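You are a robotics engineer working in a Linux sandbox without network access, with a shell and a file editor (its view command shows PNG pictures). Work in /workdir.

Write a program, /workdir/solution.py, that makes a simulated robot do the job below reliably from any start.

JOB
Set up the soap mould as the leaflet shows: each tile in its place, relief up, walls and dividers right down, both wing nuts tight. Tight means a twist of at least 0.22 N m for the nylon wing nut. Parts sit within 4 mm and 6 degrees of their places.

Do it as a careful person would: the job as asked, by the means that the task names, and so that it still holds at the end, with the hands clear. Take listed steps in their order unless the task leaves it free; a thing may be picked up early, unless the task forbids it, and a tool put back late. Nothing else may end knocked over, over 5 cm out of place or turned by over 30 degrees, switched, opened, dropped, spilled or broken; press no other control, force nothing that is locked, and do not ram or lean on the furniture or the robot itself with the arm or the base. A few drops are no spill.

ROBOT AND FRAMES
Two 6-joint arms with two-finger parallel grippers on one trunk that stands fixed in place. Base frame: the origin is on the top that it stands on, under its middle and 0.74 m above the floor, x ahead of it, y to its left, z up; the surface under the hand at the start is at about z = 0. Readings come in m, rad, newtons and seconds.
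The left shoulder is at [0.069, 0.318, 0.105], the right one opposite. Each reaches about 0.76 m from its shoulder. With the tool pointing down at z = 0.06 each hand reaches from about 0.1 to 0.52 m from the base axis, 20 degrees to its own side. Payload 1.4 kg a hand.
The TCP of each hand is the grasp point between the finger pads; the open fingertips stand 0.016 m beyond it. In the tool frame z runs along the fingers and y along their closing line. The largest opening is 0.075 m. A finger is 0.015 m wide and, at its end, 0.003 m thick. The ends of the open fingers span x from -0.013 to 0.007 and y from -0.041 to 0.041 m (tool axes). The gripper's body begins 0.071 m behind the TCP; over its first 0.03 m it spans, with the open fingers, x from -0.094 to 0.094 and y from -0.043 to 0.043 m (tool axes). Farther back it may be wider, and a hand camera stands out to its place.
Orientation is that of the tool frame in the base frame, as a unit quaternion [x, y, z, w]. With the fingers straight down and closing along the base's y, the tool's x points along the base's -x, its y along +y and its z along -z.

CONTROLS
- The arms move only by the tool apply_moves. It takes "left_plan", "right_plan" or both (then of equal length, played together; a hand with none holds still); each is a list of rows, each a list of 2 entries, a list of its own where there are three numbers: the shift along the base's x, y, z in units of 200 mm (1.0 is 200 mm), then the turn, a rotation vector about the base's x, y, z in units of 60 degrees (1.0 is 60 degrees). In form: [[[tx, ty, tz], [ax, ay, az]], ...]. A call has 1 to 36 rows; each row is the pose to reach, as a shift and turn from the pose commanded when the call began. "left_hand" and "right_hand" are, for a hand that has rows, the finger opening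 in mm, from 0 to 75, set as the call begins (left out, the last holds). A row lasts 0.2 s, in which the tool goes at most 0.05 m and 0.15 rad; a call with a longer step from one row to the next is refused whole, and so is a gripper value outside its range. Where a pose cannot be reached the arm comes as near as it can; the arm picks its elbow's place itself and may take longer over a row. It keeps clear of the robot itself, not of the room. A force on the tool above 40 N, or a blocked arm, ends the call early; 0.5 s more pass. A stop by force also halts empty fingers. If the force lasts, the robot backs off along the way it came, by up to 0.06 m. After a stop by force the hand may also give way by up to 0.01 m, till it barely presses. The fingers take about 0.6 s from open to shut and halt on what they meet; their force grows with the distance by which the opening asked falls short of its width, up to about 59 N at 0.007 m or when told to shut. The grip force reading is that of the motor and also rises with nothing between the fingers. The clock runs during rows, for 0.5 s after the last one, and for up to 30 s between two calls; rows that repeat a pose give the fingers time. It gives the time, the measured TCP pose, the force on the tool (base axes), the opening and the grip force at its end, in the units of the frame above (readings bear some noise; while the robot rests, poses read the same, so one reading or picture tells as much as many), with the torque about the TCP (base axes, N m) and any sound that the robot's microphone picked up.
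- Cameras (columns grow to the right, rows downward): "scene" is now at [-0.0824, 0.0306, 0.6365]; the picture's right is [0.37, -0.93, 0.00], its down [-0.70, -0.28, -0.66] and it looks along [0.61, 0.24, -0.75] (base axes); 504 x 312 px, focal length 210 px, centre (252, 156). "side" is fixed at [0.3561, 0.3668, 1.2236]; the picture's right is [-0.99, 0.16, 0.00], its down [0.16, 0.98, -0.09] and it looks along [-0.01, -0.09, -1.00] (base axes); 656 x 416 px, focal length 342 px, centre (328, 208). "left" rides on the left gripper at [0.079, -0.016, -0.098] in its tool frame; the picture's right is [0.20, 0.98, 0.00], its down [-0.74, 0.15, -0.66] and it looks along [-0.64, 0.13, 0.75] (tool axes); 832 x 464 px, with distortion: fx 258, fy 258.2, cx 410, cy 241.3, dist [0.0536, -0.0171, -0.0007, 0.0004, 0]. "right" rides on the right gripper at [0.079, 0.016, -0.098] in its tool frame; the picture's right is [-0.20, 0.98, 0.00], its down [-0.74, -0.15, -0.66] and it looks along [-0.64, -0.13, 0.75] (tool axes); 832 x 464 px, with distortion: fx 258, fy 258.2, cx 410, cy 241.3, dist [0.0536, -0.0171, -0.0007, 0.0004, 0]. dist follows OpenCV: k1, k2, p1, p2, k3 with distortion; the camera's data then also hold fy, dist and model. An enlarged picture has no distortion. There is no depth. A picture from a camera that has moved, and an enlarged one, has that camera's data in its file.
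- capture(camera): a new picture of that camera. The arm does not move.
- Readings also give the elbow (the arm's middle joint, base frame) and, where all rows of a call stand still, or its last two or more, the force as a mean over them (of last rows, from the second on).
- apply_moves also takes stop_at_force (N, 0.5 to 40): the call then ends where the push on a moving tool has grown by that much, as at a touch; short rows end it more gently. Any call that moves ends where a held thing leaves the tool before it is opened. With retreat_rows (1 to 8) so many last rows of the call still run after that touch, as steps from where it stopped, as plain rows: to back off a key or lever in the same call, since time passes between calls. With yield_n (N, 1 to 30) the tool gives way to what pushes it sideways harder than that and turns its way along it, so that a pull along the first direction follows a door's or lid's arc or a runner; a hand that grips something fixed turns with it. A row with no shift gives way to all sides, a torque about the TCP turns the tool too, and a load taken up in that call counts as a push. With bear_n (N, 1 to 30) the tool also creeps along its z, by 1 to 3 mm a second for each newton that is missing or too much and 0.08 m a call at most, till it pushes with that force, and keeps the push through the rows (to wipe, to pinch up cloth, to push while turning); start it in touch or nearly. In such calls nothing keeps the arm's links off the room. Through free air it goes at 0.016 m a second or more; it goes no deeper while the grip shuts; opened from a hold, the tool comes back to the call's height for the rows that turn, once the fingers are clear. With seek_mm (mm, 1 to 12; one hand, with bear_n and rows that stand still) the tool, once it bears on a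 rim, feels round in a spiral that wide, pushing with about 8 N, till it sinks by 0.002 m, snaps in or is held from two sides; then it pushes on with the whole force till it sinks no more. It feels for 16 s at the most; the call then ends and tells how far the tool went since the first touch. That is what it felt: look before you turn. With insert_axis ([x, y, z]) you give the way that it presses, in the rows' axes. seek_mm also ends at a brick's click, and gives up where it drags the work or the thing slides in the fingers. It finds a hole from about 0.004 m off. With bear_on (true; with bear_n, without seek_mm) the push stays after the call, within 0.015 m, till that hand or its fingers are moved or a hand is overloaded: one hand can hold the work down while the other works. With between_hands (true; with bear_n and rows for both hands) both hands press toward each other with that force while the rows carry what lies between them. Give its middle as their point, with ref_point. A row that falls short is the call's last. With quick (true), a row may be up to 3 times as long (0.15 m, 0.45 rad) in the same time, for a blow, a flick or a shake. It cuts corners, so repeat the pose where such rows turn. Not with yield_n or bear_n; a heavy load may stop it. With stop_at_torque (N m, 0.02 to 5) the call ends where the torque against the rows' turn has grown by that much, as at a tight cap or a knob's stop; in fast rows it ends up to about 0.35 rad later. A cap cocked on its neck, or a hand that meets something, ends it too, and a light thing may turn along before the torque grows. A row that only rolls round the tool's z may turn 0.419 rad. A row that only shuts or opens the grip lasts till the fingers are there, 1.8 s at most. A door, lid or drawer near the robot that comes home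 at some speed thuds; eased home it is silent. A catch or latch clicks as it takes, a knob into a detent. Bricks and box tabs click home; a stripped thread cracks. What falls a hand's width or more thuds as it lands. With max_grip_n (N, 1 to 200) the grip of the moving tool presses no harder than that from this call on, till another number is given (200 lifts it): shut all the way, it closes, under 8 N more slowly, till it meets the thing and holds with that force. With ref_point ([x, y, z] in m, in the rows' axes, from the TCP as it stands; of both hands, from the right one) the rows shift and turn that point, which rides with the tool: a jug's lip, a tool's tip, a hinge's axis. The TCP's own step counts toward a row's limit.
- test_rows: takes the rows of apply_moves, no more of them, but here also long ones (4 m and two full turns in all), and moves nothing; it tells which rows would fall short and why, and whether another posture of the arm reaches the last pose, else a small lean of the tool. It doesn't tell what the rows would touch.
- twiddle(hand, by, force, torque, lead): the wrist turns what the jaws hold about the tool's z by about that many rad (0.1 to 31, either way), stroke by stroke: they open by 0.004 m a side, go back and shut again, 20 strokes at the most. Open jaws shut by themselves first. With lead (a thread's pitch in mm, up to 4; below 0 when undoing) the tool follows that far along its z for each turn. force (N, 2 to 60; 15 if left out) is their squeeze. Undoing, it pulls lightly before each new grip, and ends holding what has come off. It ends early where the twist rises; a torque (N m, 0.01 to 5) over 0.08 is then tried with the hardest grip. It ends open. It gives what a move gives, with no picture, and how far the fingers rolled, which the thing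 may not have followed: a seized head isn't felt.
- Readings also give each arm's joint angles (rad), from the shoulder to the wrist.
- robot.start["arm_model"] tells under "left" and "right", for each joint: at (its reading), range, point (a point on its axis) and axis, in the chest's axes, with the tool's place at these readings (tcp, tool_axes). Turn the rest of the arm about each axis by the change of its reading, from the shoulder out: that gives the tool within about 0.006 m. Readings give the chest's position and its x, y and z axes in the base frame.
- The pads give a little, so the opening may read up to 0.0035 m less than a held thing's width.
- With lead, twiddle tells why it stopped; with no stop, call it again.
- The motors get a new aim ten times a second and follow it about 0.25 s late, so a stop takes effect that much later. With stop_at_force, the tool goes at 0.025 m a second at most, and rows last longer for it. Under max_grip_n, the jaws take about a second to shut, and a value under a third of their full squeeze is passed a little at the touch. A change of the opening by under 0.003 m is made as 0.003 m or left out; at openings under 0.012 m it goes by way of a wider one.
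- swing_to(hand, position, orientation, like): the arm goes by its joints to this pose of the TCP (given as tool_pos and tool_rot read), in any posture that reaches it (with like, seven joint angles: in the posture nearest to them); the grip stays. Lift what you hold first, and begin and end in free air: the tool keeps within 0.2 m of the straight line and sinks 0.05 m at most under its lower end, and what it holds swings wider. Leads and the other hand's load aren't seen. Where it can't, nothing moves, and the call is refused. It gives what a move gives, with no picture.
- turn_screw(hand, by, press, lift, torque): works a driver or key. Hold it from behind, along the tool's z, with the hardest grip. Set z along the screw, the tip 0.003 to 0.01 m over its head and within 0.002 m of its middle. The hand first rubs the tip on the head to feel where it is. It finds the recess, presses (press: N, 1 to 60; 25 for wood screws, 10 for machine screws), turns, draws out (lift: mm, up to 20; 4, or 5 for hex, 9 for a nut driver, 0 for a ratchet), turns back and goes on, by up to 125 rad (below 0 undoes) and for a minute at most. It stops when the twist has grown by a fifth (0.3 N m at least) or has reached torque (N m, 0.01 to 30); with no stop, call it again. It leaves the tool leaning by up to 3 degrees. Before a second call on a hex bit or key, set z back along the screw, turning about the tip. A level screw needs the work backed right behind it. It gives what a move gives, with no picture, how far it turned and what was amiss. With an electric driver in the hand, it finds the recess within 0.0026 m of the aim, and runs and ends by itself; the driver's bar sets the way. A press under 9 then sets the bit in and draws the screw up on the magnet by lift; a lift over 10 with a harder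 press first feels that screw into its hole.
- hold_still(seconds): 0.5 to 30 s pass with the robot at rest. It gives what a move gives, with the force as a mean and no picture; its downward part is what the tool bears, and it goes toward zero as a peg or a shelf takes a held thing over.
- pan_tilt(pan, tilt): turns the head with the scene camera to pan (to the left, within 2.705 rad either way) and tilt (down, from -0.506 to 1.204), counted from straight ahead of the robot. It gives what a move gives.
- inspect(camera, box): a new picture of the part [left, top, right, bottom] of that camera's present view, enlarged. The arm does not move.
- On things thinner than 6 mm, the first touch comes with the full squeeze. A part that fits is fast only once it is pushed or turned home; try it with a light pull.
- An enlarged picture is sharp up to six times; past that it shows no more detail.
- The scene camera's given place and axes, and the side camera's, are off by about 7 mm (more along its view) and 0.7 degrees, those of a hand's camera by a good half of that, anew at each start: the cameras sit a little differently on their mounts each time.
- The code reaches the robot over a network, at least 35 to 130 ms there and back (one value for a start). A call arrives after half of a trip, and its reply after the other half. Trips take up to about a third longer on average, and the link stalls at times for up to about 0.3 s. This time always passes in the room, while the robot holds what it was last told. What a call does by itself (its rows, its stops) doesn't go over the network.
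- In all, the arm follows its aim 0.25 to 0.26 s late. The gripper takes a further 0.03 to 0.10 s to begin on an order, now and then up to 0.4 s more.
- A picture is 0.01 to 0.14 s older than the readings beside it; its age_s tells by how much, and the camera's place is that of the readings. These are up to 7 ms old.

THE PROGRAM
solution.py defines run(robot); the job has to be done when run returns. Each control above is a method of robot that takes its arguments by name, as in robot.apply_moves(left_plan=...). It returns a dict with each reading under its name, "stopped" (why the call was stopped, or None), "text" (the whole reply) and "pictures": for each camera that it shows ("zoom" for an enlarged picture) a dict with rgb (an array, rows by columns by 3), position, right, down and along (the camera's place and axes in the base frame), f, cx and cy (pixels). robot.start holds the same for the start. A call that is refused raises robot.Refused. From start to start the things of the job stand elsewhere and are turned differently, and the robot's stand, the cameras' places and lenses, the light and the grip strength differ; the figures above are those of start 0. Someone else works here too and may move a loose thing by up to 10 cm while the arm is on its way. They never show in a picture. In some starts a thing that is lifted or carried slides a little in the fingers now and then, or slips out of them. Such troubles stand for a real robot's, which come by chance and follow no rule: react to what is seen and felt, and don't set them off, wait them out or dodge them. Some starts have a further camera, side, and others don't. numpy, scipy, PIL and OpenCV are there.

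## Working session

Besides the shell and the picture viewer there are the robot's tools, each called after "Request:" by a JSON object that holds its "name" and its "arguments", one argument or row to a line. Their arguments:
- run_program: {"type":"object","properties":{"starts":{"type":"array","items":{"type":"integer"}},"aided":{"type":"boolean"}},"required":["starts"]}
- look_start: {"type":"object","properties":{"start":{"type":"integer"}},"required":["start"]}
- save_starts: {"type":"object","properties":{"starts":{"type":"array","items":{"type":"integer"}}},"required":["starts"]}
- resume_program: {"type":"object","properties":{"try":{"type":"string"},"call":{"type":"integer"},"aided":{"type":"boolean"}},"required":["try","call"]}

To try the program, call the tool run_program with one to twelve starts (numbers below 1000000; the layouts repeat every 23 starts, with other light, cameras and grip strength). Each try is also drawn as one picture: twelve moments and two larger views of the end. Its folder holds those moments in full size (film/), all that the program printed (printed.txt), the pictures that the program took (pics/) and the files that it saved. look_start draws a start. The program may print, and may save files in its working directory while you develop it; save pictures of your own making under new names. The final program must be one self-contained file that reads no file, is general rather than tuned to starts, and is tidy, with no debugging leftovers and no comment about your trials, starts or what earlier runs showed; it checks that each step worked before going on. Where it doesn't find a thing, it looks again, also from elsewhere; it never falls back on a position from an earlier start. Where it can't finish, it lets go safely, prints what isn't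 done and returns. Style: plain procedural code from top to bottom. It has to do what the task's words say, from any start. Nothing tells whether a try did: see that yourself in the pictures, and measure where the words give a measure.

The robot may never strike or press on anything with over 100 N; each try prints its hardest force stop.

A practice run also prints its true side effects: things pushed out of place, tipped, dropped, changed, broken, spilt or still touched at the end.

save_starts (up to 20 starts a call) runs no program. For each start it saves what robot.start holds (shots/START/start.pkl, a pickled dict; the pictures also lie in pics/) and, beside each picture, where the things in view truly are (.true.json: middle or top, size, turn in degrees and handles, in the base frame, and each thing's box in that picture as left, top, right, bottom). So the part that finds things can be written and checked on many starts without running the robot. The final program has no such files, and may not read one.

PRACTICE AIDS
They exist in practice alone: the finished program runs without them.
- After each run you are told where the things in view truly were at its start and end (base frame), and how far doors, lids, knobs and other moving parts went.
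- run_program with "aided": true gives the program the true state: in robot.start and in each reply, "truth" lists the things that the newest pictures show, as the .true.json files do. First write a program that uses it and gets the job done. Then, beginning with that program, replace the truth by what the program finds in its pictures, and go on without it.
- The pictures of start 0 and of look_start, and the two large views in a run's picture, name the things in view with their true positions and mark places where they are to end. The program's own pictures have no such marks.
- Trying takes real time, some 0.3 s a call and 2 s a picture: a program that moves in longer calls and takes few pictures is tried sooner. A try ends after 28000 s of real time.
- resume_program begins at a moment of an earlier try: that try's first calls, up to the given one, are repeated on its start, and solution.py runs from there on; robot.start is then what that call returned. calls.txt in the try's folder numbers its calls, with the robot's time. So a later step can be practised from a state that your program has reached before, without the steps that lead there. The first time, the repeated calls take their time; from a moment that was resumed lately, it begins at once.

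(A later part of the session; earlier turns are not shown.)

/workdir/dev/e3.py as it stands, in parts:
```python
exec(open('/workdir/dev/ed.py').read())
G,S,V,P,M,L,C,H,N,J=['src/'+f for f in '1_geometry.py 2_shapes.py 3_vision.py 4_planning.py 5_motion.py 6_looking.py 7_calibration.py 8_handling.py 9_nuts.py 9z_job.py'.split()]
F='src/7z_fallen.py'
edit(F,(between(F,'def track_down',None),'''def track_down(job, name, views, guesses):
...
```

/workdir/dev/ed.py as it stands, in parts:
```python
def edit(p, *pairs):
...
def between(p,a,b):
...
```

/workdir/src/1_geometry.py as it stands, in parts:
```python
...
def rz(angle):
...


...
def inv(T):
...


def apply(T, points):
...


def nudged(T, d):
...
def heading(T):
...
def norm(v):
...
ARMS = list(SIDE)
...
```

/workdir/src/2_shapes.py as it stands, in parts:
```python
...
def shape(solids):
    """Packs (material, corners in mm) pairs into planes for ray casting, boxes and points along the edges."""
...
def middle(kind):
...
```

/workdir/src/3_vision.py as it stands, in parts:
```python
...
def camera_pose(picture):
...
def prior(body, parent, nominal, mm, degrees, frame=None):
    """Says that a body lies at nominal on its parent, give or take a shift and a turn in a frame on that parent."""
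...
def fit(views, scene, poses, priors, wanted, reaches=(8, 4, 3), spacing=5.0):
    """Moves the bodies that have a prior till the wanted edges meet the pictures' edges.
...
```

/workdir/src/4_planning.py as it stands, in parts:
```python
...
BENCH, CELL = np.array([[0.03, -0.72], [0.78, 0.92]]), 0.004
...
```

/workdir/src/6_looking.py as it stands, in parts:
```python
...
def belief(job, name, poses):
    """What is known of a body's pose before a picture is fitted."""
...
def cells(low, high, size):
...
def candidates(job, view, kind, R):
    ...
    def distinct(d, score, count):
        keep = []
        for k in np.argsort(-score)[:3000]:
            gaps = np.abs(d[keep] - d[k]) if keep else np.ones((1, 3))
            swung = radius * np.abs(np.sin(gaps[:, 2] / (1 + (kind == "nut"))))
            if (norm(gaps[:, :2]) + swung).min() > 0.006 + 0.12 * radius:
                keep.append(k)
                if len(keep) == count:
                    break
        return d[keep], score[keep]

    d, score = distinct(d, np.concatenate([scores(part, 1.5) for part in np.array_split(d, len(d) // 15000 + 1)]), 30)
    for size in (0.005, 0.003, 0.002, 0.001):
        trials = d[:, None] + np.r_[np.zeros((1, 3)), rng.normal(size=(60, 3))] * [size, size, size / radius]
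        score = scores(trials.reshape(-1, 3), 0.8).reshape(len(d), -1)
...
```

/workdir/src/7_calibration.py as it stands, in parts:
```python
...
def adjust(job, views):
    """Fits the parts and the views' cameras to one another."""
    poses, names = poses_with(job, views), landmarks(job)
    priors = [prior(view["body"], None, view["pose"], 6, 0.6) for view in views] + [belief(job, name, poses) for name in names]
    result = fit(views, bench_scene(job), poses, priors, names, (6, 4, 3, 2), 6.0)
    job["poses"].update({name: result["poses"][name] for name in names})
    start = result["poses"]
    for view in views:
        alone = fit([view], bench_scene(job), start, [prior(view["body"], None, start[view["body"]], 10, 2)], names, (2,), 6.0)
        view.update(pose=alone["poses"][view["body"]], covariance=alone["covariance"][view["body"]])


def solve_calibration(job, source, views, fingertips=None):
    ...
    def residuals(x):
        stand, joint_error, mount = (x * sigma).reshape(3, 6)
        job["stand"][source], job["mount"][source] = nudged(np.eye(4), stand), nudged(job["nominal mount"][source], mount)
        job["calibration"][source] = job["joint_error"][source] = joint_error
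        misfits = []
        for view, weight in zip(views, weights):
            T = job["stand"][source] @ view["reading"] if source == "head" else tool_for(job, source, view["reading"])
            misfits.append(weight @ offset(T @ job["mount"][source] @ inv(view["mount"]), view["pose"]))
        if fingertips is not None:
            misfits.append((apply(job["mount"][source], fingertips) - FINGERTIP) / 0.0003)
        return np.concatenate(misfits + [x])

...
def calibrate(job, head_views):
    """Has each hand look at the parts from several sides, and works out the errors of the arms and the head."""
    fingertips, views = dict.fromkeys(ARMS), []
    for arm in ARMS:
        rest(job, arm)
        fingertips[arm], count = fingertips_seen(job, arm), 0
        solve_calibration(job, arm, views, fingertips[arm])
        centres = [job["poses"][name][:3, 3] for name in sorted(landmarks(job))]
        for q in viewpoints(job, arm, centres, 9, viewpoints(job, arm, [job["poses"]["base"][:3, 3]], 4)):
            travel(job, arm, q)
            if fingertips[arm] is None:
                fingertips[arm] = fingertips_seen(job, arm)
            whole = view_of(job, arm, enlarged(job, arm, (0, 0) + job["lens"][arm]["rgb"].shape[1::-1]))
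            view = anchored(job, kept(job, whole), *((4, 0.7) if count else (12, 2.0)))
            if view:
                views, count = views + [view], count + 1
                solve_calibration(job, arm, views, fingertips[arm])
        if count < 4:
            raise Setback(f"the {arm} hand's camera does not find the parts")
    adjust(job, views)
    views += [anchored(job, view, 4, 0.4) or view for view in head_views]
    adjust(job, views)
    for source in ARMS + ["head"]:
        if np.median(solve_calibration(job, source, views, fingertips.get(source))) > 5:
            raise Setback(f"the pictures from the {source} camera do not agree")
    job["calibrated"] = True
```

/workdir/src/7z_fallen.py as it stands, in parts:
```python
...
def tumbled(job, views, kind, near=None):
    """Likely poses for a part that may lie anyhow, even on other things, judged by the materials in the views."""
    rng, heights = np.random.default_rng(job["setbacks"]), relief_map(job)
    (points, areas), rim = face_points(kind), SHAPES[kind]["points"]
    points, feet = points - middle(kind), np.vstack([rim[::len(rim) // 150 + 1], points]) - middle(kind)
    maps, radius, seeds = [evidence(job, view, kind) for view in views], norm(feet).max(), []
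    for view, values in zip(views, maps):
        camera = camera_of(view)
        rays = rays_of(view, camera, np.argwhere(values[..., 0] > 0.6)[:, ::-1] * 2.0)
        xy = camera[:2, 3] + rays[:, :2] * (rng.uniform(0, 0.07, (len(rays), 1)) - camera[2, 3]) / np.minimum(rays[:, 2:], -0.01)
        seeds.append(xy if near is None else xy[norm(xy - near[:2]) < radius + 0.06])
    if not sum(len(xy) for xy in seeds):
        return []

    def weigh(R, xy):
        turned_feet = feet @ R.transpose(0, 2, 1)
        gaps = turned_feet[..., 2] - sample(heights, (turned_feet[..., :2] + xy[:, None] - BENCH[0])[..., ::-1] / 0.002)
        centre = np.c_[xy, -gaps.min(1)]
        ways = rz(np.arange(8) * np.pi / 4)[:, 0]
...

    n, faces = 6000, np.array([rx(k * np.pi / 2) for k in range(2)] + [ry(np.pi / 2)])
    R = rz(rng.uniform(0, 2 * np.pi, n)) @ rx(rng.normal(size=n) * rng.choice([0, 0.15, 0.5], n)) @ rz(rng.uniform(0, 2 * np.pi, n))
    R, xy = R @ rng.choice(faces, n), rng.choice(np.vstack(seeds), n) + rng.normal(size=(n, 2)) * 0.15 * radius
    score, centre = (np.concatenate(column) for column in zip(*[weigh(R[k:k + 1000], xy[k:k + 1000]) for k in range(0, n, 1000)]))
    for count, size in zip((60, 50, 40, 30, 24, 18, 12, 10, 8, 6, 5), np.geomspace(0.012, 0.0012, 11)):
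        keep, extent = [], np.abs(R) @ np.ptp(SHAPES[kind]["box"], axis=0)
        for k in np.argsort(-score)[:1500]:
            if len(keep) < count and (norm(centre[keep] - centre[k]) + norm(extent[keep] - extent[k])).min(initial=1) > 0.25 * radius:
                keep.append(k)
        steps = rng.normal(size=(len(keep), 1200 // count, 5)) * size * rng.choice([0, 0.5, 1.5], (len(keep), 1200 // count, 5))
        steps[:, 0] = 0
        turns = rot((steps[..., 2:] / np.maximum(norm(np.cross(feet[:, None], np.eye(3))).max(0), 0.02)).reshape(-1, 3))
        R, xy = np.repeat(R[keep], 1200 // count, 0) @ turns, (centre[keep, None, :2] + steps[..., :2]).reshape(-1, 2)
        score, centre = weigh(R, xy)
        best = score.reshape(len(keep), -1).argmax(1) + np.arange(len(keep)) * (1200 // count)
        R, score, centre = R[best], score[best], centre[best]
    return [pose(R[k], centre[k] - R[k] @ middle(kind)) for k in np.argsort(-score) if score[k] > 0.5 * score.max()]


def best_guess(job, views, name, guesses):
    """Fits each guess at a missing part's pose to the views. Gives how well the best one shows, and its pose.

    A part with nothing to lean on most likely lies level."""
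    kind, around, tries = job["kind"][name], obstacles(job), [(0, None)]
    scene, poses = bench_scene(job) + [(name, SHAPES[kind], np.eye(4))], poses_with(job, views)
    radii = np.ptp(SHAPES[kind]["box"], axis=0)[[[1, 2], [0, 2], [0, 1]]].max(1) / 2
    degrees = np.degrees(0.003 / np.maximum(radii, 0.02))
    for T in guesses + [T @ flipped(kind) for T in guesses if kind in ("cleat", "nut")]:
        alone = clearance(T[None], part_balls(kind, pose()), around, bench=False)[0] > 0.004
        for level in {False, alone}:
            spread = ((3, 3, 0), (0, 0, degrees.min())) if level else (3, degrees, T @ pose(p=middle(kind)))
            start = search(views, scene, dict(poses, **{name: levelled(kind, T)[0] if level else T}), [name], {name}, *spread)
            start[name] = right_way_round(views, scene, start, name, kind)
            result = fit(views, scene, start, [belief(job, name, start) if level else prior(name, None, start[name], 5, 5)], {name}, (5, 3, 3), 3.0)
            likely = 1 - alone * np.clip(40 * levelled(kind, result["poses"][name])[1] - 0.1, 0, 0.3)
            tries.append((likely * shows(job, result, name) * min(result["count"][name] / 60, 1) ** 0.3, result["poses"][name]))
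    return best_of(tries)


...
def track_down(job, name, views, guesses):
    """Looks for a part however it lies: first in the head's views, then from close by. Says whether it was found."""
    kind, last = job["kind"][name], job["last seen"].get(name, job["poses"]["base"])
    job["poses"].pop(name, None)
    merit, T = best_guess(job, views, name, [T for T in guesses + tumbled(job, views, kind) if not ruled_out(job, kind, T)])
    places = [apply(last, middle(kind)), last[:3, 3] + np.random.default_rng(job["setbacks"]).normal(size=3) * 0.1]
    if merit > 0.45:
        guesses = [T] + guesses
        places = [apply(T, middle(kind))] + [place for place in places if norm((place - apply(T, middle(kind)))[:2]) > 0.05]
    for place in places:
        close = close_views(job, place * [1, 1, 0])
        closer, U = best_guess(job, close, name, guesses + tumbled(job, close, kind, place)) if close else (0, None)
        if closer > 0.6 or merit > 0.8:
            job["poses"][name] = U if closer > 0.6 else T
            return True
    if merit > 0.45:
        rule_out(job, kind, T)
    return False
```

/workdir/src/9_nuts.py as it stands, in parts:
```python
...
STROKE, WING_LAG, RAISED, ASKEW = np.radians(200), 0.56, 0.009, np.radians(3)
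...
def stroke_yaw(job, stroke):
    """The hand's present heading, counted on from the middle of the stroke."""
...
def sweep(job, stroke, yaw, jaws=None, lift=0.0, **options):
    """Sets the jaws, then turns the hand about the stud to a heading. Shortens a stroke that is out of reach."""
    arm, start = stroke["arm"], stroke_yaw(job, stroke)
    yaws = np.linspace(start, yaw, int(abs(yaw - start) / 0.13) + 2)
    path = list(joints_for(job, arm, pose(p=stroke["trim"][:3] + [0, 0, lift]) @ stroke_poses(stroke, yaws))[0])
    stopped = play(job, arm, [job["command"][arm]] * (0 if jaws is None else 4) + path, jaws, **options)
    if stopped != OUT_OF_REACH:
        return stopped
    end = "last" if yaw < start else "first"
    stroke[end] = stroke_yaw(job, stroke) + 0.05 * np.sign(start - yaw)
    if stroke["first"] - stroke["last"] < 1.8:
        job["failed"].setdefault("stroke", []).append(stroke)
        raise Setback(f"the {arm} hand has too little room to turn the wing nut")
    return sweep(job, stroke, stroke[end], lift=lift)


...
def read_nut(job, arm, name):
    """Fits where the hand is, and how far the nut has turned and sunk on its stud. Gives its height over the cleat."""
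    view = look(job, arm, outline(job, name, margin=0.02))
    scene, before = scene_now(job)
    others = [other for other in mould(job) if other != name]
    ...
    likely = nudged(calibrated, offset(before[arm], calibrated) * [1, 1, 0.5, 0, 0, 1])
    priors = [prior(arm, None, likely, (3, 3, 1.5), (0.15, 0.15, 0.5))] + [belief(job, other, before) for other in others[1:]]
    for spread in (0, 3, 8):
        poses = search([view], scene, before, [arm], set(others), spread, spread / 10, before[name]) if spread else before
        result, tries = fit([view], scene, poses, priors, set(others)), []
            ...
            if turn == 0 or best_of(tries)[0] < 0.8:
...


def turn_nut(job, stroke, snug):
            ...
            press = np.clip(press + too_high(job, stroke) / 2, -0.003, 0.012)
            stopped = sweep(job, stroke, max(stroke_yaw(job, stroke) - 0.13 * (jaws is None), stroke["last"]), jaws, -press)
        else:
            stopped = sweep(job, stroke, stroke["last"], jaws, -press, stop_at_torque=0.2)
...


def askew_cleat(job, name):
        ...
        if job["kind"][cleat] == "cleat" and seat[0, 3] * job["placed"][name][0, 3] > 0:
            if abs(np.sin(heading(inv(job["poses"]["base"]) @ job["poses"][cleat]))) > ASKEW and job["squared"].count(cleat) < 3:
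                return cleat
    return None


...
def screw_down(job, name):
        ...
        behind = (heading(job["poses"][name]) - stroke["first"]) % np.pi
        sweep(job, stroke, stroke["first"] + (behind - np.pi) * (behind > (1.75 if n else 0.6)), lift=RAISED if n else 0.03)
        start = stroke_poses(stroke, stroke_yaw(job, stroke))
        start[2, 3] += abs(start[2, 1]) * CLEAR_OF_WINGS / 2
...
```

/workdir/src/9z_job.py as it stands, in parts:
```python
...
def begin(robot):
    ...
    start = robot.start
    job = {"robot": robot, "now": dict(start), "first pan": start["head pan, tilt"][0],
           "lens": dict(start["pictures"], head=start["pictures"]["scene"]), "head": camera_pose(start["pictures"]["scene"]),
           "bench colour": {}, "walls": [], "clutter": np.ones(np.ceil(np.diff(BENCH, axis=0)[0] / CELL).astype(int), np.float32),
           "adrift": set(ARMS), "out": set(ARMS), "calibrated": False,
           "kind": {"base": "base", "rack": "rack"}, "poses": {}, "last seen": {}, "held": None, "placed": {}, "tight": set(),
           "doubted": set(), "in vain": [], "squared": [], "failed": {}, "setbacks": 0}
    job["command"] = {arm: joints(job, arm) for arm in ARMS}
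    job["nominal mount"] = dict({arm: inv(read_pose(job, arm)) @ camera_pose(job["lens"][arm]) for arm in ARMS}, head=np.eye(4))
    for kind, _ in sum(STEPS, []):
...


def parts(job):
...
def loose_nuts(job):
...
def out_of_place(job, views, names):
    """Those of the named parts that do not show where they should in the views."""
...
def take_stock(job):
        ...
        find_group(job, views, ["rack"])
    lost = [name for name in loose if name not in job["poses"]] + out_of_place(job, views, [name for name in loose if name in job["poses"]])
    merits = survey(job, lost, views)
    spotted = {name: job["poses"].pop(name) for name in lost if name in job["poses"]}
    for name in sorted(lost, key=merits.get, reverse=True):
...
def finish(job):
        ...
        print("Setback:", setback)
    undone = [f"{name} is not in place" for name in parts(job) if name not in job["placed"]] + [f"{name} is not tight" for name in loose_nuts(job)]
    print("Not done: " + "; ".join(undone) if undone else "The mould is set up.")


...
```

```bash
cd /workdir; python - <<'E'
exec(open('/workdir/dev/ed.py').read())
edit('src/7_calibration.py',('''    priors = [prior(view["body"], None, view["pose"], 6, 0.6) for view in views] + [belief(job, name, poses) for name in names]
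''','''    priors = [prior(view["body"], None, view["pose"], 6, 0.6) for view in views]
    priors += [belief(job, name, poses) for name in names]
'''),('''        job["stand"][source], job["mount"][source] = nudged(np.eye(4), stand), nudged(job["nominal mount"][source], mount)
''','''        job["stand"][source] = nudged(np.eye(4), stand)
        job["mount"][source] = nudged(job["nominal mount"][source], mount)
'''))
edit('src/7z_fallen.py',('''        xy = camera[:2, 3] + rays[:, :2] * (rng.uniform(0, 0.07, (len(rays), 1)) - camera[2, 3]) / np.minimum(rays[:, 2:], -0.01)
''','''        height = rng.uniform(0, 0.07, (len(rays), 1))
        xy = camera[:2, 3] + rays[:, :2] * (height - camera[2, 3]) / np.minimum(rays[:, 2:], -0.01)
'''),('''            if len(keep) < count and (norm(centre[keep] - centre[k]) + norm(extent[keep] - extent[k])).min(initial=1) > 0.25 * radius:
                keep.append(k)
        steps = rng.normal(size=(len(keep), 1200 // count, 5)) * size * rng.choice([0, 0.5, 1.5], (len(keep), 1200 // count, 5))
''','''            if len(keep) == count:
                break
            if (norm(centre[keep] - centre[k]) + norm(extent[keep] - extent[k])).min(initial=1) > 0.25 * radius:
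                keep.append(k)
        layout = len(keep), 1200 // count, 5
        steps = rng.normal(size=layout) * size * rng.choice([0, 0.5, 1.5], layout)
'''),('''            result = fit(views, scene, start, [belief(job, name, start) if level else prior(name, None, start[name], 5, 5)], {name}, (5, 3, 3), 3.0)
''','''            lying = belief(job, name, start) if level else prior(name, None, start[name], 5, 5)
            result = fit(views, scene, start, [lying], {name}, (5, 3, 3), 3.0)
'''),('''        guesses = [T] + guesses
        places = [apply(T, middle(kind))] + [place for place in places if norm((place - apply(T, middle(kind)))[:2]) > 0.05]
''','''        guesses, centre = [T] + guesses, apply(T, middle(kind))
        places = [centre] + [place for place in places if norm((place - centre)[:2]) > 0.05]
'''))
edit('src/9_nuts.py',('''    for arm in ARMS:
        for lean in [np.zeros(3)] + [rz(way * np.pi / 4) @ [size, 0, 0] for size in (0.07, 0.14, 0.2) for way in range(8)]:
''','''    leans = [np.zeros(3)] + [rz(way * np.pi / 4) @ [size, 0, 0] for size in (0.07, 0.14, 0.2) for way in range(8)]
    for arm in ARMS:
        for lean in leans:
'''),('''(0.15, 0.15, 0.5))] + [belief(job, other, before) for other in others[1:]]
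''','''(0.15, 0.15, 0.5))]
    priors += [belief(job, other, before) for other in others[1:]]
'''),('''            stopped = sweep(job, stroke, max(stroke_yaw(job, stroke) - 0.13 * (jaws is None), stroke["last"]), jaws, -press)
''','''            yaw = max(stroke_yaw(job, stroke) - 0.13 * (jaws is None), stroke["last"])
            stopped = sweep(job, stroke, yaw, jaws, -press)
'''),('''            if abs(np.sin(heading(inv(job["poses"]["base"]) @ job["poses"][cleat]))) > ASKEW and job["squared"].count(cleat) < 3:
''','''            swung = heading(inv(job["poses"]["base"]) @ job["poses"][cleat])
            if abs(np.sin(swung)) > ASKEW and job["squared"].count(cleat) < 3:
'''),('''        sweep(job, stroke, stroke["first"] + (behind - np.pi) * (behind > (1.75 if n else 0.6)), lift=RAISED if n else 0.03)
''','''        yaw = stroke["first"] + (behind - np.pi) * (behind > (1.75 if n else 0.6))
        sweep(job, stroke, yaw, lift=RAISED if n else 0.03)
'''))
edit('src/9z_job.py',(between('src/9z_job.py','    job = {"robot"','    job["command"]'),'''    job = {"robot": robot, "now": dict(start), "first pan": start["head pan, tilt"][0],
           "lens": dict(start["pictures"], head=start["pictures"]["scene"]),
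           "head": camera_pose(start["pictures"]["scene"]), "bench colour": {},
           "walls": [], "clutter": np.ones(cells(*BENCH, CELL).shape[:2], np.float32),
           "adrift": set(ARMS), "out": set(ARMS), "calibrated": False,
           "kind": {"base": "base", "rack": "rack"}, "poses": {}, "last seen": {}, "doubted": set(),
           "held": None, "placed": {}, "tight": set(), "squared": [], "in vain": [], "failed": {}, "setbacks": 0}
'''),('''    lost = [name for name in loose if name not in job["poses"]] + out_of_place(job, views, [name for name in loose if name in job["poses"]])
''','''    lost = [name for name in loose if name not in job["poses"]]
    lost += out_of_place(job, views, [name for name in loose if name in job["poses"]])
'''),('''    undone = [f"{name} is not in place" for name in parts(job) if name not in job["placed"]] + [f"{name} is not tight" for name in loose_nuts(job)]
''','''    undone = [f"{name} is not in place" for name in parts(job) if name not in job["placed"]]
    undone += [f"{name} is not tight" for name in loose_nuts(job)]
'''))
E
for f in src/[0-9]*.py; do python dev/wrap.py $f >dev/w.py && cp dev/w.py $f; done; rm dev/w_* dev/d_*; cat src/[0-9]*.py | awk 'length>120' | wc -l; sed -n 1,/^def\ prior/p src/3_vision.py; grep -n "least opening" -r dev/*.py src; dev/build.sh
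```

```text
0

# ---------------------------------------------------------------- fitting shapes to pictures

OPPONENT = np.array([[0.33, 0.33, 0.33], [2.5, -2.5, 0.0], [0.0, 2.0, -2.0]], np.float32)


def opponent(rgb):
    """Brightness, red against green and green against blue, on a log scale."""
    return np.log(rgb + 10).astype(np.float32) @ OPPONENT.T


def camera_pose(picture):
    R = np.array([picture["right"], picture["down"], picture["along"]]).T
    return pose(Rotation.from_matrix(R).as_matrix(), picture["position"])


def make_view(picture, body, mount):
    """A picture whose camera sits at mount on the named body."""
    return {"rgb": cv2.GaussianBlur(picture["rgb"].astype(np.float32), (0, 0), 0.6), "f": picture["f"],
            "centre": np.array([picture["cx"], picture["cy"]]) - 0.5, "size": np.array(picture["rgb"].shape[1::-1]),
            "body": body, "mount": mount, "reported": camera_pose(picture)}


def project(view, points):
    return view["centre"] + view["f"] * points[..., :2] / np.maximum(points[..., 2:], 1e-3)


def rays_of(view, camera, uv):
    return np.c_[(uv - view["centre"]) / view["f"], np.ones(len(uv))] @ camera[:3, :3].T


def sample(image, uv):
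    flat = uv.reshape(-1, 2).astype(np.float32)
    padded = np.vstack([flat, np.zeros((1024 - len(flat) % 1024, 2), np.float32)]).reshape(-1, 1024, 2)
    out = cv2.remap(image, padded, None, cv2.INTER_LINEAR, borderMode=cv2.BORDER_REPLICATE)
    return out.reshape(-1, *image.shape[2:])[:len(flat)].reshape(uv.shape[:-1] + image.shape[2:])


def cast(origin, rays, placed):
    """The first hit of each ray: its depth, material and surface normal. placed holds (name, shape, pose)."""
    depth = np.where(rays[:, 2] < -1e-6, -origin[2] / np.minimum(rays[:, 2], -1e-6), 9.0)
    material = np.where(depth < 2, MATERIALS.index("table"), MATERIALS.index("room"))
    normal = np.tile([0.0, 0.0, 1.0], (len(rays), 1))
    depth = depth * 1.1 + 0.01
    for _, solid, T in placed:
        o, d = (origin - T[:3, 3]) @ T[:3, :3], rays @ T[:3, :3] + 1e-12
        a, b = (solid["box"][0] - 1e-4 - o) / d, (solid["box"][1] + 1e-4 - o) / d
        near = np.nonzero(np.maximum(np.minimum(a, b).max(1), 0) < np.maximum(a, b).min(1))[0]
        for faces, m in zip(solid["planes"], solid["material"] if len(near) else []):
            slope = faces[:, :3] @ d[near].T + 1e-15
            t = -(faces[:, :3] @ o + faces[:, 3])[:, None] / slope
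            t_in = np.where(slope < 0, t, -9)
            enter = t_in.max(0)
            hit = (enter < np.where(slope > 0, t, 9).min(0)) & (enter > 0) & (enter < depth[near])
            k = near[hit]
            depth[k], material[k], normal[k] = enter[hit], m, faces[t_in[:, hit].argmax(0), :3] @ T[:3, :3].T
    return depth, material, normal


def visible_edges(view, scene, poses, wanted, spacing):
    """Edge points of the wanted bodies that show in a view, each with the colour step expected across it.

    scene holds (name of a body, shape, the shape's pose on that body)."""
    camera, scene = poses[view["body"]] @ view["mount"], scene + view.get("only here", [])
    placed = [(name, solid, poses[name] @ local) for name, solid, local in scene]
    found = [np.zeros((0, 9))]
    for k, (name, solid, T) in enumerate(placed):
        if name in wanted and set(solid["material"]) != {MATERIALS.index("unknown")}:
            M = inv(camera) @ T
            points = apply(M, solid["points"])
            uv = project(view, points)
            step = project(view, points + solid["tangents"] @ M[:3, :3].T) - uv
            length = norm(step) + 1e-9
            keep = np.nonzero((points[:, 2] > 0.02) & (uv > 4).all(1) & (uv < view["size"] - 5).all(1))[0]
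            keep = keep[np.diff(np.floor(np.cumsum(length[keep]) / spacing), prepend=0) > 0]
            found.append(np.c_[np.full(len(keep), k), apply(scene[k][2], solid["points"][keep]), uv[keep],
                               step[keep, ::-1] * [1, -1] / length[keep, None], points[keep, 2]])
    found = np.vstack(found)
    found = found[cast(camera[:3, 3], rays_of(view, camera, found[:, 4:6]), placed)[0] > found[:, 8] - 0.0008]
    uv, across, n = found[:, 4:6], found[:, 6:8], len(found)
    depth, material, normal = cast(camera[:3, 3], rays_of(view, camera, np.vstack([uv - across, uv + across])), placed)
    up = normal[:, 2]
    colour = opponent(ALBEDO[material] * (0.52 + 0.48 * up * np.abs(up).clip(0.5) * np.where(up > 0, 1, 0.4))[:, None])
    change, known = colour[n:] - colour[:n], material != MATERIALS.index("unknown")
    black = material == MATERIALS.index("black")
    keep = (norm(change) > 0.2) & known[:n] & known[n:] & ~(black[:n] & black[n:])
    keep &= np.minimum(depth[:n], depth[n:]) > found[:, 8] - 0.012
    found = found[keep]
    return {"body": np.array([scene[int(k)][0] for k in found[:, 0]], str), "point": found[:, 1:4],
            "uv": found[:, 4:6], "across": found[:, 6:8], "change": change[keep]}


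def by_shade_alone(edges):
    """Which edges part two faces of much the same hue, so that it depends on the light how they show."""
    return norm(edges["change"][:, 1:]) < 0.35


def edge_candidates(view, edges, reach):
    """Up to three places along each edge's normal where the picture changes in the expected way, and how well."""
    t = np.arange(-int(reach) - 3, int(reach) + 4)
    across = edges["across"]
    line = edges["uv"][:, None] + t[None, :, None] * across[:, None]
    profile = sum(sample(view["rgb"], line + k * (across[:, None, ::-1] * [1, -1])) for k in (-1.5, 0, 1.5)) / 3
    colour = opponent(profile)
    step = colour[:, 4:] - colour[:, :-4] + colour[:, 3:-1] - colour[:, 1:-3]
    size = norm(edges["change"])[:, None]
    agree = np.einsum("ntc,nc->nt", step, edges["change"] / size)
    quality = np.clip(agree / 1.8 / np.minimum(size, 0.9), 0, 1) * np.clip(1.5 * agree / (norm(step) + 1e-6), 0, 1)
    quality = np.maximum(quality, by_shade_alone(edges)[:, None] * np.clip(norm(step) - 0.15, 0, 0.25))
    slope = norm(profile[:, 3:-1] - profile[:, 1:-3])
    a, b, c = slope[:, :-2], slope[:, 1:-1], slope[:, 2:]
    quality = np.where((b >= a) & (b > c) & (b > 4) & (quality[:, 1:-1] > 0.12), quality[:, 1:-1], 0)
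    at = t[3:-3] + 0.5 * (a - c) / np.minimum(a - 2 * b + c, -1e-6) + (edges["uv"] * across).sum(1, keepdims=True)
    best = np.argsort(-quality, axis=1)[:, :3]
    return np.take_along_axis(at, best, 1), np.take_along_axis(quality, best, 1)


def edge_points(edges, poses):
    world = np.zeros_like(edges["point"])
    for name in set(edges["body"]):
        k = edges["body"] == name
        world[k] = apply(poses[name], edges["point"][k])
    return world


def edge_residuals(view, edges, poses, free, width):
    """Each edge point's gap (pixels) to its best candidate, its weight, and how the free bodies change the gap."""
    camera = poses[view["body"]] @ view["mount"]
    world, across = edge_points(edges, poses), edges["across"]
    points = apply(inv(camera), world)
    gaps = (project(view, points) * across).sum(1, keepdims=True) - edges["at"]
    merit = edges["quality"] * np.clip(1 - (gaps / width) ** 2, 0, 1) ** 2
    best = merit.argmax(1)[:, None]
    push = view["f"] / points[:, 2:] * np.c_[across, -(across * points[:, :2]).sum(1) / points[:, 2]] @ camera[:3, :3].T
    J = np.zeros((len(gaps), 6 * len(free)))
    for i, name in enumerate(free):
        sign = (edges["body"] == name) - float(view["body"] == name)
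        k = np.nonzero(sign)[0]
        J[k, 6 * i:6 * i + 6] = sign[k, None] * np.c_[push[k], np.cross(world[k] - poses[name][:3, 3], push[k])]
    return np.take_along_axis(gaps, best, 1)[:, 0], np.take_along_axis(merit, best, 1)[:, 0], J


def prior(body, parent, nominal, mm, degrees, frame=None):
dev/e2.py:23:            if opening(job, arm) < held["least opening"]:
dev/e3.py:73:    job["held"] = dict(grasp, name=name, in_hand=in_hand, checked=False, setbacks=0, **{"least opening": max(width - 0.008, width / 3) * (0.15 if rough else 1)})
dev/f.py:1135:            if opening(job, arm) < held["least opening"]:
dev/f.py:1951:    job["held"] = dict(grasp, name=name, in_hand=in_hand, checked=False, setbacks=0, **{"least opening": max(width - 0.008, width / 3) * (0.15 if rough else 1)})
dev/g.py:1179:            if opening(job, arm) < held["least opening"]:
dev/g.py:2046:                       **{"least opening": max(width - 0.008, width / 3) * (0.15 if rough else 1)})
2869 solution.py
```

Request:
{"name": "run_program", "arguments": {
  "starts": [127,128,130,131,132,133]
}}

```text
start 127: the program ran to its end; ended at 1554 s after 946 calls; force stops 0; side effects: none; picture: runs/057_start127/film.png
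truly, at the start (base frame, m): mould base middle [0.238, -0.005, 0.047], turned 180.0 degrees; flower tile middle [0.349, -0.163, 0.007], turned 128.0 degrees; sun tile middle [0.53, -0.267, 0.007], turned -1.0 degrees; leaf tile middle [0.255, -0.319, 0.007], turned -13.0 degrees; leaf tile middle [0.462, -0.175, 0.007], turned 6.0 degrees; sun tile middle [0.256, -0.203, 0.007], turned 71.0 degrees; flower tile middle [0.615, -0.257, 0.007], turned 91.0 degrees; long divider middle [0.315, 0.323, 0.03], turned 8.0 degrees; side wall middle [0.239, 0.161, 0.025], turned -16.0 degrees; end block middle [0.256, -0.414, 0.025], turned 68.0 degrees; short divider middle [0.24, 0.361, 0.03], turned 8.0 degrees; clamp cleat middle [0.203, 0.487, 0.012], turned -85.0 degrees; side wall middle [0.354, 0.248, 0.025], turned 2.0 degrees; end block middle [0.411, -0.46, 0.025], turned 67.0 degrees; short divider middle [0.378, 0.38, 0.03], turned 8.0 degrees; clamp cleat middle [0.388, 0.474, 0.012], turned -107.0 degrees
truly, at the end (base frame, m): mould base middle [0.239, -0.005, 0.047], turned 179.0 degrees; flower tile middle [0.165, -0.031, 0.025], turned 179.0 degrees; sun tile middle [0.238, -0.031, 0.025], turned -1.0 degrees; leaf tile middle [0.166, 0.023, 0.025], turned -1.0 degrees; leaf tile middle [0.311, -0.032, 0.025], turned 0.0 degrees; sun tile middle [0.238, 0.022, 0.025], turned -1.0 degrees; flower tile middle [0.311, 0.021, 0.025], turned 0.0 degrees; long divider middle [0.238, -0.005, 0.043], turned -1.0 degrees; side wall middle [0.238, -0.063, 0.043], turned 179.0 degrees; end block middle [0.362, -0.006, 0.043], turned 0.0 degrees; short divider middle [0.201, -0.005, 0.043], turned -90.0 degrees; clamp cleat middle [0.115, -0.003, 0.07],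 turned 179.0 degrees; side wall middle [0.239, 0.054, 0.043], turned -1.0 degrees; end block middle [0.115, -0.003, 0.043], turned 179.0 degrees; short divider middle [0.274, -0.006, 0.043], turned -90.0 degrees; clamp cleat middle [0.362, -0.006, 0.07], turned 179.0 degrees
The mould is set up.

start 128: the program ran to its end; ended at 1750 s after 1066 calls; force stops 0; side effects: none; picture: runs/057_start128/film.png
truly, at the start (base frame, m): mould base middle [0.278, 0.202, 0.047], turned -89.0 degrees; flower tile middle [0.439, 0.049, 0.007], turned -132.0 degrees; sun tile middle [0.642, -0.026, 0.007], turned -164.0 degrees; leaf tile middle [0.411, -0.143, 0.007], turned -27.0 degrees; leaf tile middle [0.505, -0.031, 0.007], turned -1.0 degrees; sun tile middle [0.399, -0.042, 0.007], turned -3.0 degrees; flower tile middle [0.543, -0.183, 0.007], turned 105.0 degrees; long divider middle [0.395, 0.519, 0.03], turned -5.0 degrees; side wall middle [0.407, 0.407, 0.025], turned -172.0 degrees; end block middle [0.387, -0.266, 0.025], turned -10.0 degrees; short divider middle [0.329, 0.574, 0.03], turned -5.0 degrees; clamp cleat middle [0.251, 0.727, 0.012], turned 137.0 degrees; side wall middle [0.389, 0.461, 0.025], turned 1.0 degrees; end block middle [0.283, -0.075, 0.025], turned -146.0 degrees; short divider middle [0.469, 0.561, 0.03], turned -5.0 degrees; clamp cleat middle [0.425, 0.692, 0.012], turned 17.0 degrees
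truly, at the end (base frame, m): mould base middle [0.278, 0.202, 0.047], turned -89.0 degrees; flower tile middle [0.251, 0.275, 0.025], turned -90.0 degrees; sun tile middle [0.252, 0.201, 0.025], turned -90.0 degrees; leaf tile middle [0.253, 0.128, 0.025], turned 91.0 degrees; leaf tile middle [0.304, 0.276, 0.025], turned 91.0 degrees; sun tile middle [0.305, 0.203, 0.025], turned -89.0 degrees; flower tile middle [0.306, 0.129, 0.025], turned -89.0 degrees; long divider middle [0.279, 0.202, 0.043], turned -89.0 degrees; side wall middle [0.337, 0.203, 0.043], turned -89.0 degrees; end block middle [0.28, 0.079, 0.043], turned -89.0 degrees; short divider middle [0.28, 0.166, 0.043], turned 1.0 degrees; clamp cleat middle [0.276, 0.324, 0.07], turned 91.0 degrees; side wall middle [0.22, 0.201, 0.043], turned 91.0 degrees; end block middle [0.277, 0.324, 0.043], turned 91.0 degrees; short divider middle [0.279, 0.238, 0.043], turned 1.0 degrees; clamp cleat middle [0.281, 0.079, 0.07], turned -89.0 degrees
Setback: a wall stands too far in for the end block
The mould is set up.

start 130: the program ran to its end; ended at 1740 s after 1046 calls; force stops 0; side effects: none; picture: runs/057_start130/film.png
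truly, at the start (base frame, m): mould base middle [0.255, 0.103, 0.047], turned 164.0 degrees; flower tile middle [0.426, -0.07, 0.007], turned -135.0 degrees; sun tile middle [0.591, -0.213, 0.007], turned 2.0 degrees; leaf tile middle [0.236, -0.245, 0.007], turned 67.0 degrees; leaf tile middle [0.552, -0.128, 0.007], turned -35.0 degrees; sun tile middle [0.316, -0.192, 0.007], turned 99.0 degrees; flower tile middle [0.563, -0.306, 0.007], turned 150.0 degrees; long divider middle [0.371, 0.386, 0.03], turned -1.0 degrees; side wall middle [0.295, 0.276, 0.025], turned 2.0 degrees; end block middle [0.292, -0.073, 0.025], turned -118.0 degrees; short divider middle [0.302, 0.435, 0.03], turned -1.0 degrees; clamp cleat middle [0.275, 0.547, 0.012], turned 114.0 degrees; side wall middle [0.314, 0.332, 0.025], turned 0.0 degrees; end block middle [0.413, -0.383, 0.025], turned 127.0 degrees; short divider middle [0.442, 0.432, 0.03], turned -1.0 degrees; clamp cleat middle [0.471, 0.521, 0.012], turned -60.0 degrees
truly, at the end (base frame, m): mould base middle [0.255, 0.102, 0.047], turned 164.0 degrees; flower tile middle [0.177, 0.097, 0.025], turned 164.0 degrees; sun tile middle [0.262, 0.128, 0.025], turned -16.0 degrees; leaf tile middle [0.318, 0.056, 0.025], turned 164.0 degrees; leaf tile middle [0.192, 0.148, 0.025], turned 164.0 degrees; sun tile middle [0.248, 0.077, 0.025], turned 164.0 degrees; flower tile middle [0.332, 0.108, 0.025], turned 164.0 degrees; long divider middle [0.254, 0.102, 0.043], turned -16.0 degrees; side wall middle [0.271, 0.159, 0.043], turned -16.0 degrees; end block middle [0.373, 0.069, 0.043], turned -16.0 degrees; short divider middle [0.289, 0.092, 0.043], turned 74.0 degrees; clamp cleat middle [0.138, 0.136,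 0.07], turned -16.0 degrees; side wall middle [0.238, 0.046, 0.043], turned 164.0 degrees; end block middle [0.137, 0.136, 0.043], turned 163.0 degrees; short divider middle [0.219, 0.112, 0.043], turned -106.0 degrees; clamp cleat middle [0.372, 0.068, 0.07], turned 163.0 degrees
Setback: the sun is not where it was seen
The mould is set up.

start 131: the program ran to its end; ended at 1851 s after 1094 calls; force stops 1, the hardest at 40 N; side effects: none; picture: runs/057_start131/film.png
truly, at the start (base frame, m): mould base middle [0.279, 0.04, 0.047], turned 87.0 degrees; flower tile middle [0.425, -0.135, 0.007], turned -17.0 degrees; sun tile middle [0.475, -0.258, 0.007], turned 3.0 degrees; leaf tile middle [0.426, -0.346, 0.007], turned 8.0 degrees; leaf tile middle [0.521, -0.194, 0.007], turned -2.0 degrees; sun tile middle [0.379, -0.257, 0.007], turned 133.0 degrees; flower tile middle [0.616, -0.25, 0.007], turned 55.0 degrees; long divider middle [0.324, 0.316, 0.03], turned -2.0 degrees; side wall middle [0.362, 0.229, 0.025], turned -2.0 degrees; end block middle [0.21, -0.342, 0.025], turned -42.0 degrees; short divider middle [0.255, 0.366, 0.03], turned -2.0 degrees; clamp cleat middle [0.156, 0.447, 0.012], turned 93.0 degrees; side wall middle [0.364, 0.274, 0.025], turned 2.0 degrees; end block middle [0.408, -0.436, 0.025], turned -58.0 degrees; short divider middle [0.395, 0.362, 0.03], turned -2.0 degrees; clamp cleat middle [0.404, 0.575, 0.012], turned 73.0 degrees
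truly, at the end (base frame, m): mould base middle [0.279, 0.041, 0.047], turned 87.0 degrees; flower tile middle [0.301, -0.034, 0.025], turned 87.0 degrees; sun tile middle [0.306, 0.039, 0.025], turned 87.0 degrees; leaf tile middle [0.248, -0.031, 0.025], turned 87.0 degrees; leaf tile middle [0.31, 0.112, 0.025], turned 87.0 degrees; sun tile middle [0.252, 0.042, 0.025], turned -93.0 degrees; flower tile middle [0.256, 0.115, 0.025], turned 87.0 degrees; long divider middle [0.279, 0.041, 0.043], turned -93.0 degrees; side wall middle [0.338, 0.037, 0.043], turned -93.0 degrees; end block middle [0.287, 0.162, 0.043], turned 87.0 degrees; short divider middle [0.277, 0.004, 0.043], turned -3.0 degrees; clamp cleat middle [0.286, 0.164, 0.07], turned 87.0 degrees; side wall middle [0.22, 0.044, 0.043], turned 87.0 degrees; end block middle [0.272, -0.082, 0.043], turned -94.0 degrees; short divider middle [0.282, 0.078, 0.043], turned -3.0 degrees; clamp cleat middle [0.272, -0.081, 0.07], turned 87.0 degrees
Setback: the right arm was stopped on its way: stopped in row 12 (right hand): the force on the tool passed its limit at 40 N (the readings are from after the stop); the commanded pose is now the measured one
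Setback: the right arm was stopped on its way: stopped in row 10 (right hand): the arm was blocked; the commanded pose is now the measured one
Setback: the right arm was stopped on its way: stopped in row 14 (right hand): the arm was blocked; the commanded pose is now the measured one
Setback: the flower slipped out of the fingers
The mould is set up.

start 132: the program ran to its end; ended at 1537 s after 911 calls; force stops 0; side effects: none; picture: runs/057_start132/film.png
truly, at the start (base frame, m): mould base middle [0.287, 0.178, 0.047], turned -96.0 degrees; flower tile middle [0.334, -0.039, 0.007], turned 18.0 degrees; sun tile middle [0.483, -0.129, 0.007], turned -5.0 degrees; leaf tile middle [0.229, -0.215, 0.007], turned -131.0 degrees; leaf tile middle [0.452, -0.001, 0.007], turned -123.0 degrees; sun tile middle [0.333, -0.147, 0.007], turned 12.0 degrees; flower tile middle [0.443, -0.2, 0.007], turned 179.0 degrees; long divider middle [0.312, 0.463, 0.03], turned 1.0 degrees; side wall middle [0.321, 0.373, 0.025], turned 4.0 degrees; end block middle [0.194, -0.071, 0.025], turned -139.0 degrees; short divider middle [0.241, 0.51, 0.03], turned 1.0 degrees; clamp cleat middle [0.272, 0.658, 0.012], turned -32.0 degrees; side wall middle [0.33, 0.42, 0.025], turned 0.0 degrees; end block middle [0.306, -0.318, 0.025], turned 107.0 degrees; short divider middle [0.381, 0.513, 0.03], turned 1.0 degrees; clamp cleat middle [0.402, 0.699, 0.012], turned 149.0 degrees
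truly, at the end (base frame, m): mould base middle [0.288, 0.179, 0.047], turned -95.0 degrees; flower tile middle [0.268, 0.254, 0.025], turned -95.0 degrees; sun tile middle [0.261, 0.181, 0.025], turned 85.0 degrees; leaf tile middle [0.321, 0.249, 0.025], turned 85.0 degrees; leaf tile middle [0.254, 0.108, 0.025], turned -95.0 degrees; sun tile middle [0.314, 0.176, 0.025], turned 85.0 degrees; flower tile middle [0.307, 0.104, 0.025], turned -95.0 degrees; long divider middle [0.288, 0.179, 0.043], turned -96.0 degrees; side wall middle [0.346, 0.173, 0.043], turned -95.0 degrees; end block middle [0.276, 0.057, 0.043], turned -94.0 degrees; short divider middle [0.284, 0.142, 0.043], turned -5.0 degrees; clamp cleat middle [0.299, 0.301, 0.07], turned -96.0 degrees; side wall middle [0.229, 0.184, 0.043], turned 85.0 degrees; end block middle [0.3, 0.301, 0.043], turned 84.0 degrees; short divider middle [0.292, 0.214, 0.043], turned -5.0 degrees; clamp cleat middle [0.276, 0.056, 0.07], turned 85.0 degrees
Setback: the left hand meets something while lining up
The mould is set up.

start 133: the program ran to its end; ended at 1809 s after 1032 calls; force stops 0; side effects: none; picture: runs/057_start133/film.png
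truly, at the start (base frame, m): mould base middle [0.26, 0.025, 0.047], turned 79.0 degrees; flower tile middle [0.423, -0.227, 0.007], turned -22.0 degrees; sun tile middle [0.519, -0.271, 0.007], turned -18.0 degrees; leaf tile middle [0.365, -0.344, 0.007], turned 55.0 degrees; leaf tile middle [0.501, -0.125, 0.007], turned -82.0 degrees; sun tile middle [0.231, -0.204, 0.007], turned -136.0 degrees; flower tile middle [0.517, -0.385, 0.007], turned 165.0 degrees; long divider middle [0.393, 0.31, 0.03], turned 1.0 degrees; side wall middle [0.325, 0.223, 0.025], turned 0.0 degrees; end block middle [0.187, -0.293, 0.025], turned 88.0 degrees; short divider middle [0.322, 0.357, 0.03], turned 1.0 degrees; clamp cleat middle [0.159, 0.422, 0.012], turned -23.0 degrees; side wall middle [0.396, 0.267, 0.025], turned 3.0 degrees; end block middle [0.47, -0.493, 0.025], turned -63.0 degrees; short divider middle [0.462, 0.359, 0.03], turned 1.0 degrees; clamp cleat middle [0.412, 0.497, 0.012], turned 121.0 degrees
truly, at the end (base frame, m): mould base middle [0.258, 0.026, 0.047], turned 79.0 degrees; flower tile middle [0.246, 0.103, 0.025], turned 79.0 degrees; sun tile middle [0.232, 0.031, 0.025], turned 79.0 degrees; leaf tile middle [0.218, -0.04, 0.025], turned 79.0 degrees; leaf tile middle [0.298, 0.092, 0.025], turned -101.0 degrees; sun tile middle [0.284, 0.021, 0.025], turned -101.0 degrees; flower tile middle [0.27, -0.051, 0.025], turned -101.0 degrees; long divider middle [0.258, 0.026, 0.043], turned -101.0 degrees; side wall middle [0.201, 0.037, 0.043], turned 79.0 degrees; end block middle [0.283, 0.147, 0.043], turned 79.0 degrees; short divider middle [0.266, 0.061, 0.043], turned -11.0 degrees; clamp cleat middle [0.234, -0.095, 0.07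], turned 79.0 degrees; side wall middle [0.316, 0.014, 0.043], turned -101.0 degrees; end block middle [0.235, -0.095, 0.043], turned -101.0 degrees; short divider middle [0.25, -0.01, 0.043], turned -11.0 degrees; clamp cleat middle [0.282, 0.146, 0.07], turned 79.0 degrees
Setback: the flower is not where it was seen
Setback: the nut slipped out of the fingers
The mould is set up.
```

```bash
cd /workdir && ls && ls runs | tail -15 && wc -l src/*.py && grep -n '!!!!' runs/057*/trace.txt | cut -c1-220
```

```text
dev
pics
runs
shots
solution.py
src
start0
054_start119
054_start120
055_start118
056_start121
056_start122
056_start123
056_start124
056_start125
056_start126
057_start127
057_start128
057_start130
057_start131
057_start132
057_start133
   158 src/1_geometry.py
   187 src/2_shapes.py
   252 src/3_vision.py
   520 src/4_planning.py
   187 src/5_motion.py
   399 src/6_looking.py
   134 src/7_calibration.py
   151 src/7z_fallen.py
   310 src/8_handling.py
   190 src/9_nuts.py
   211 src/9z_job.py
  2699 total
runs/057_start128/trace.txt:272:391 !!!! a wall stands too far in for the end block
runs/057_start130/trace.txt:182:220 !!!! the sun is not where it was seen
runs/057_start131/trace.txt:66:68 !!!! the right arm was stopped on its way: stopped in row 12 (right hand): the force on the tool passed its limit at 40 N (the readings are from after the stop); the commanded pose is no
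runs/057_start131/trace.txt:249:271 !!!! the right arm was stopped on its way: stopped in row 10 (right hand): the arm was blocked; the commanded pose is now the measured one
runs/057_start131/trace.txt:252:272 !!!! the right arm was stopped on its way: stopped in row 14 (right hand): the arm was blocked; the commanded pose is now the measured one
runs/057_start131/trace.txt:264:285 !!!! the flower slipped out of the fingers
runs/057_start132/trace.txt:130:154 !!!! the left hand meets something while lining up
runs/057_start133/trace.txt:99:97 !!!! the flower is not where it was seen
runs/057_start133/trace.txt:453:569 !!!! the nut slipped out of the fingers
```

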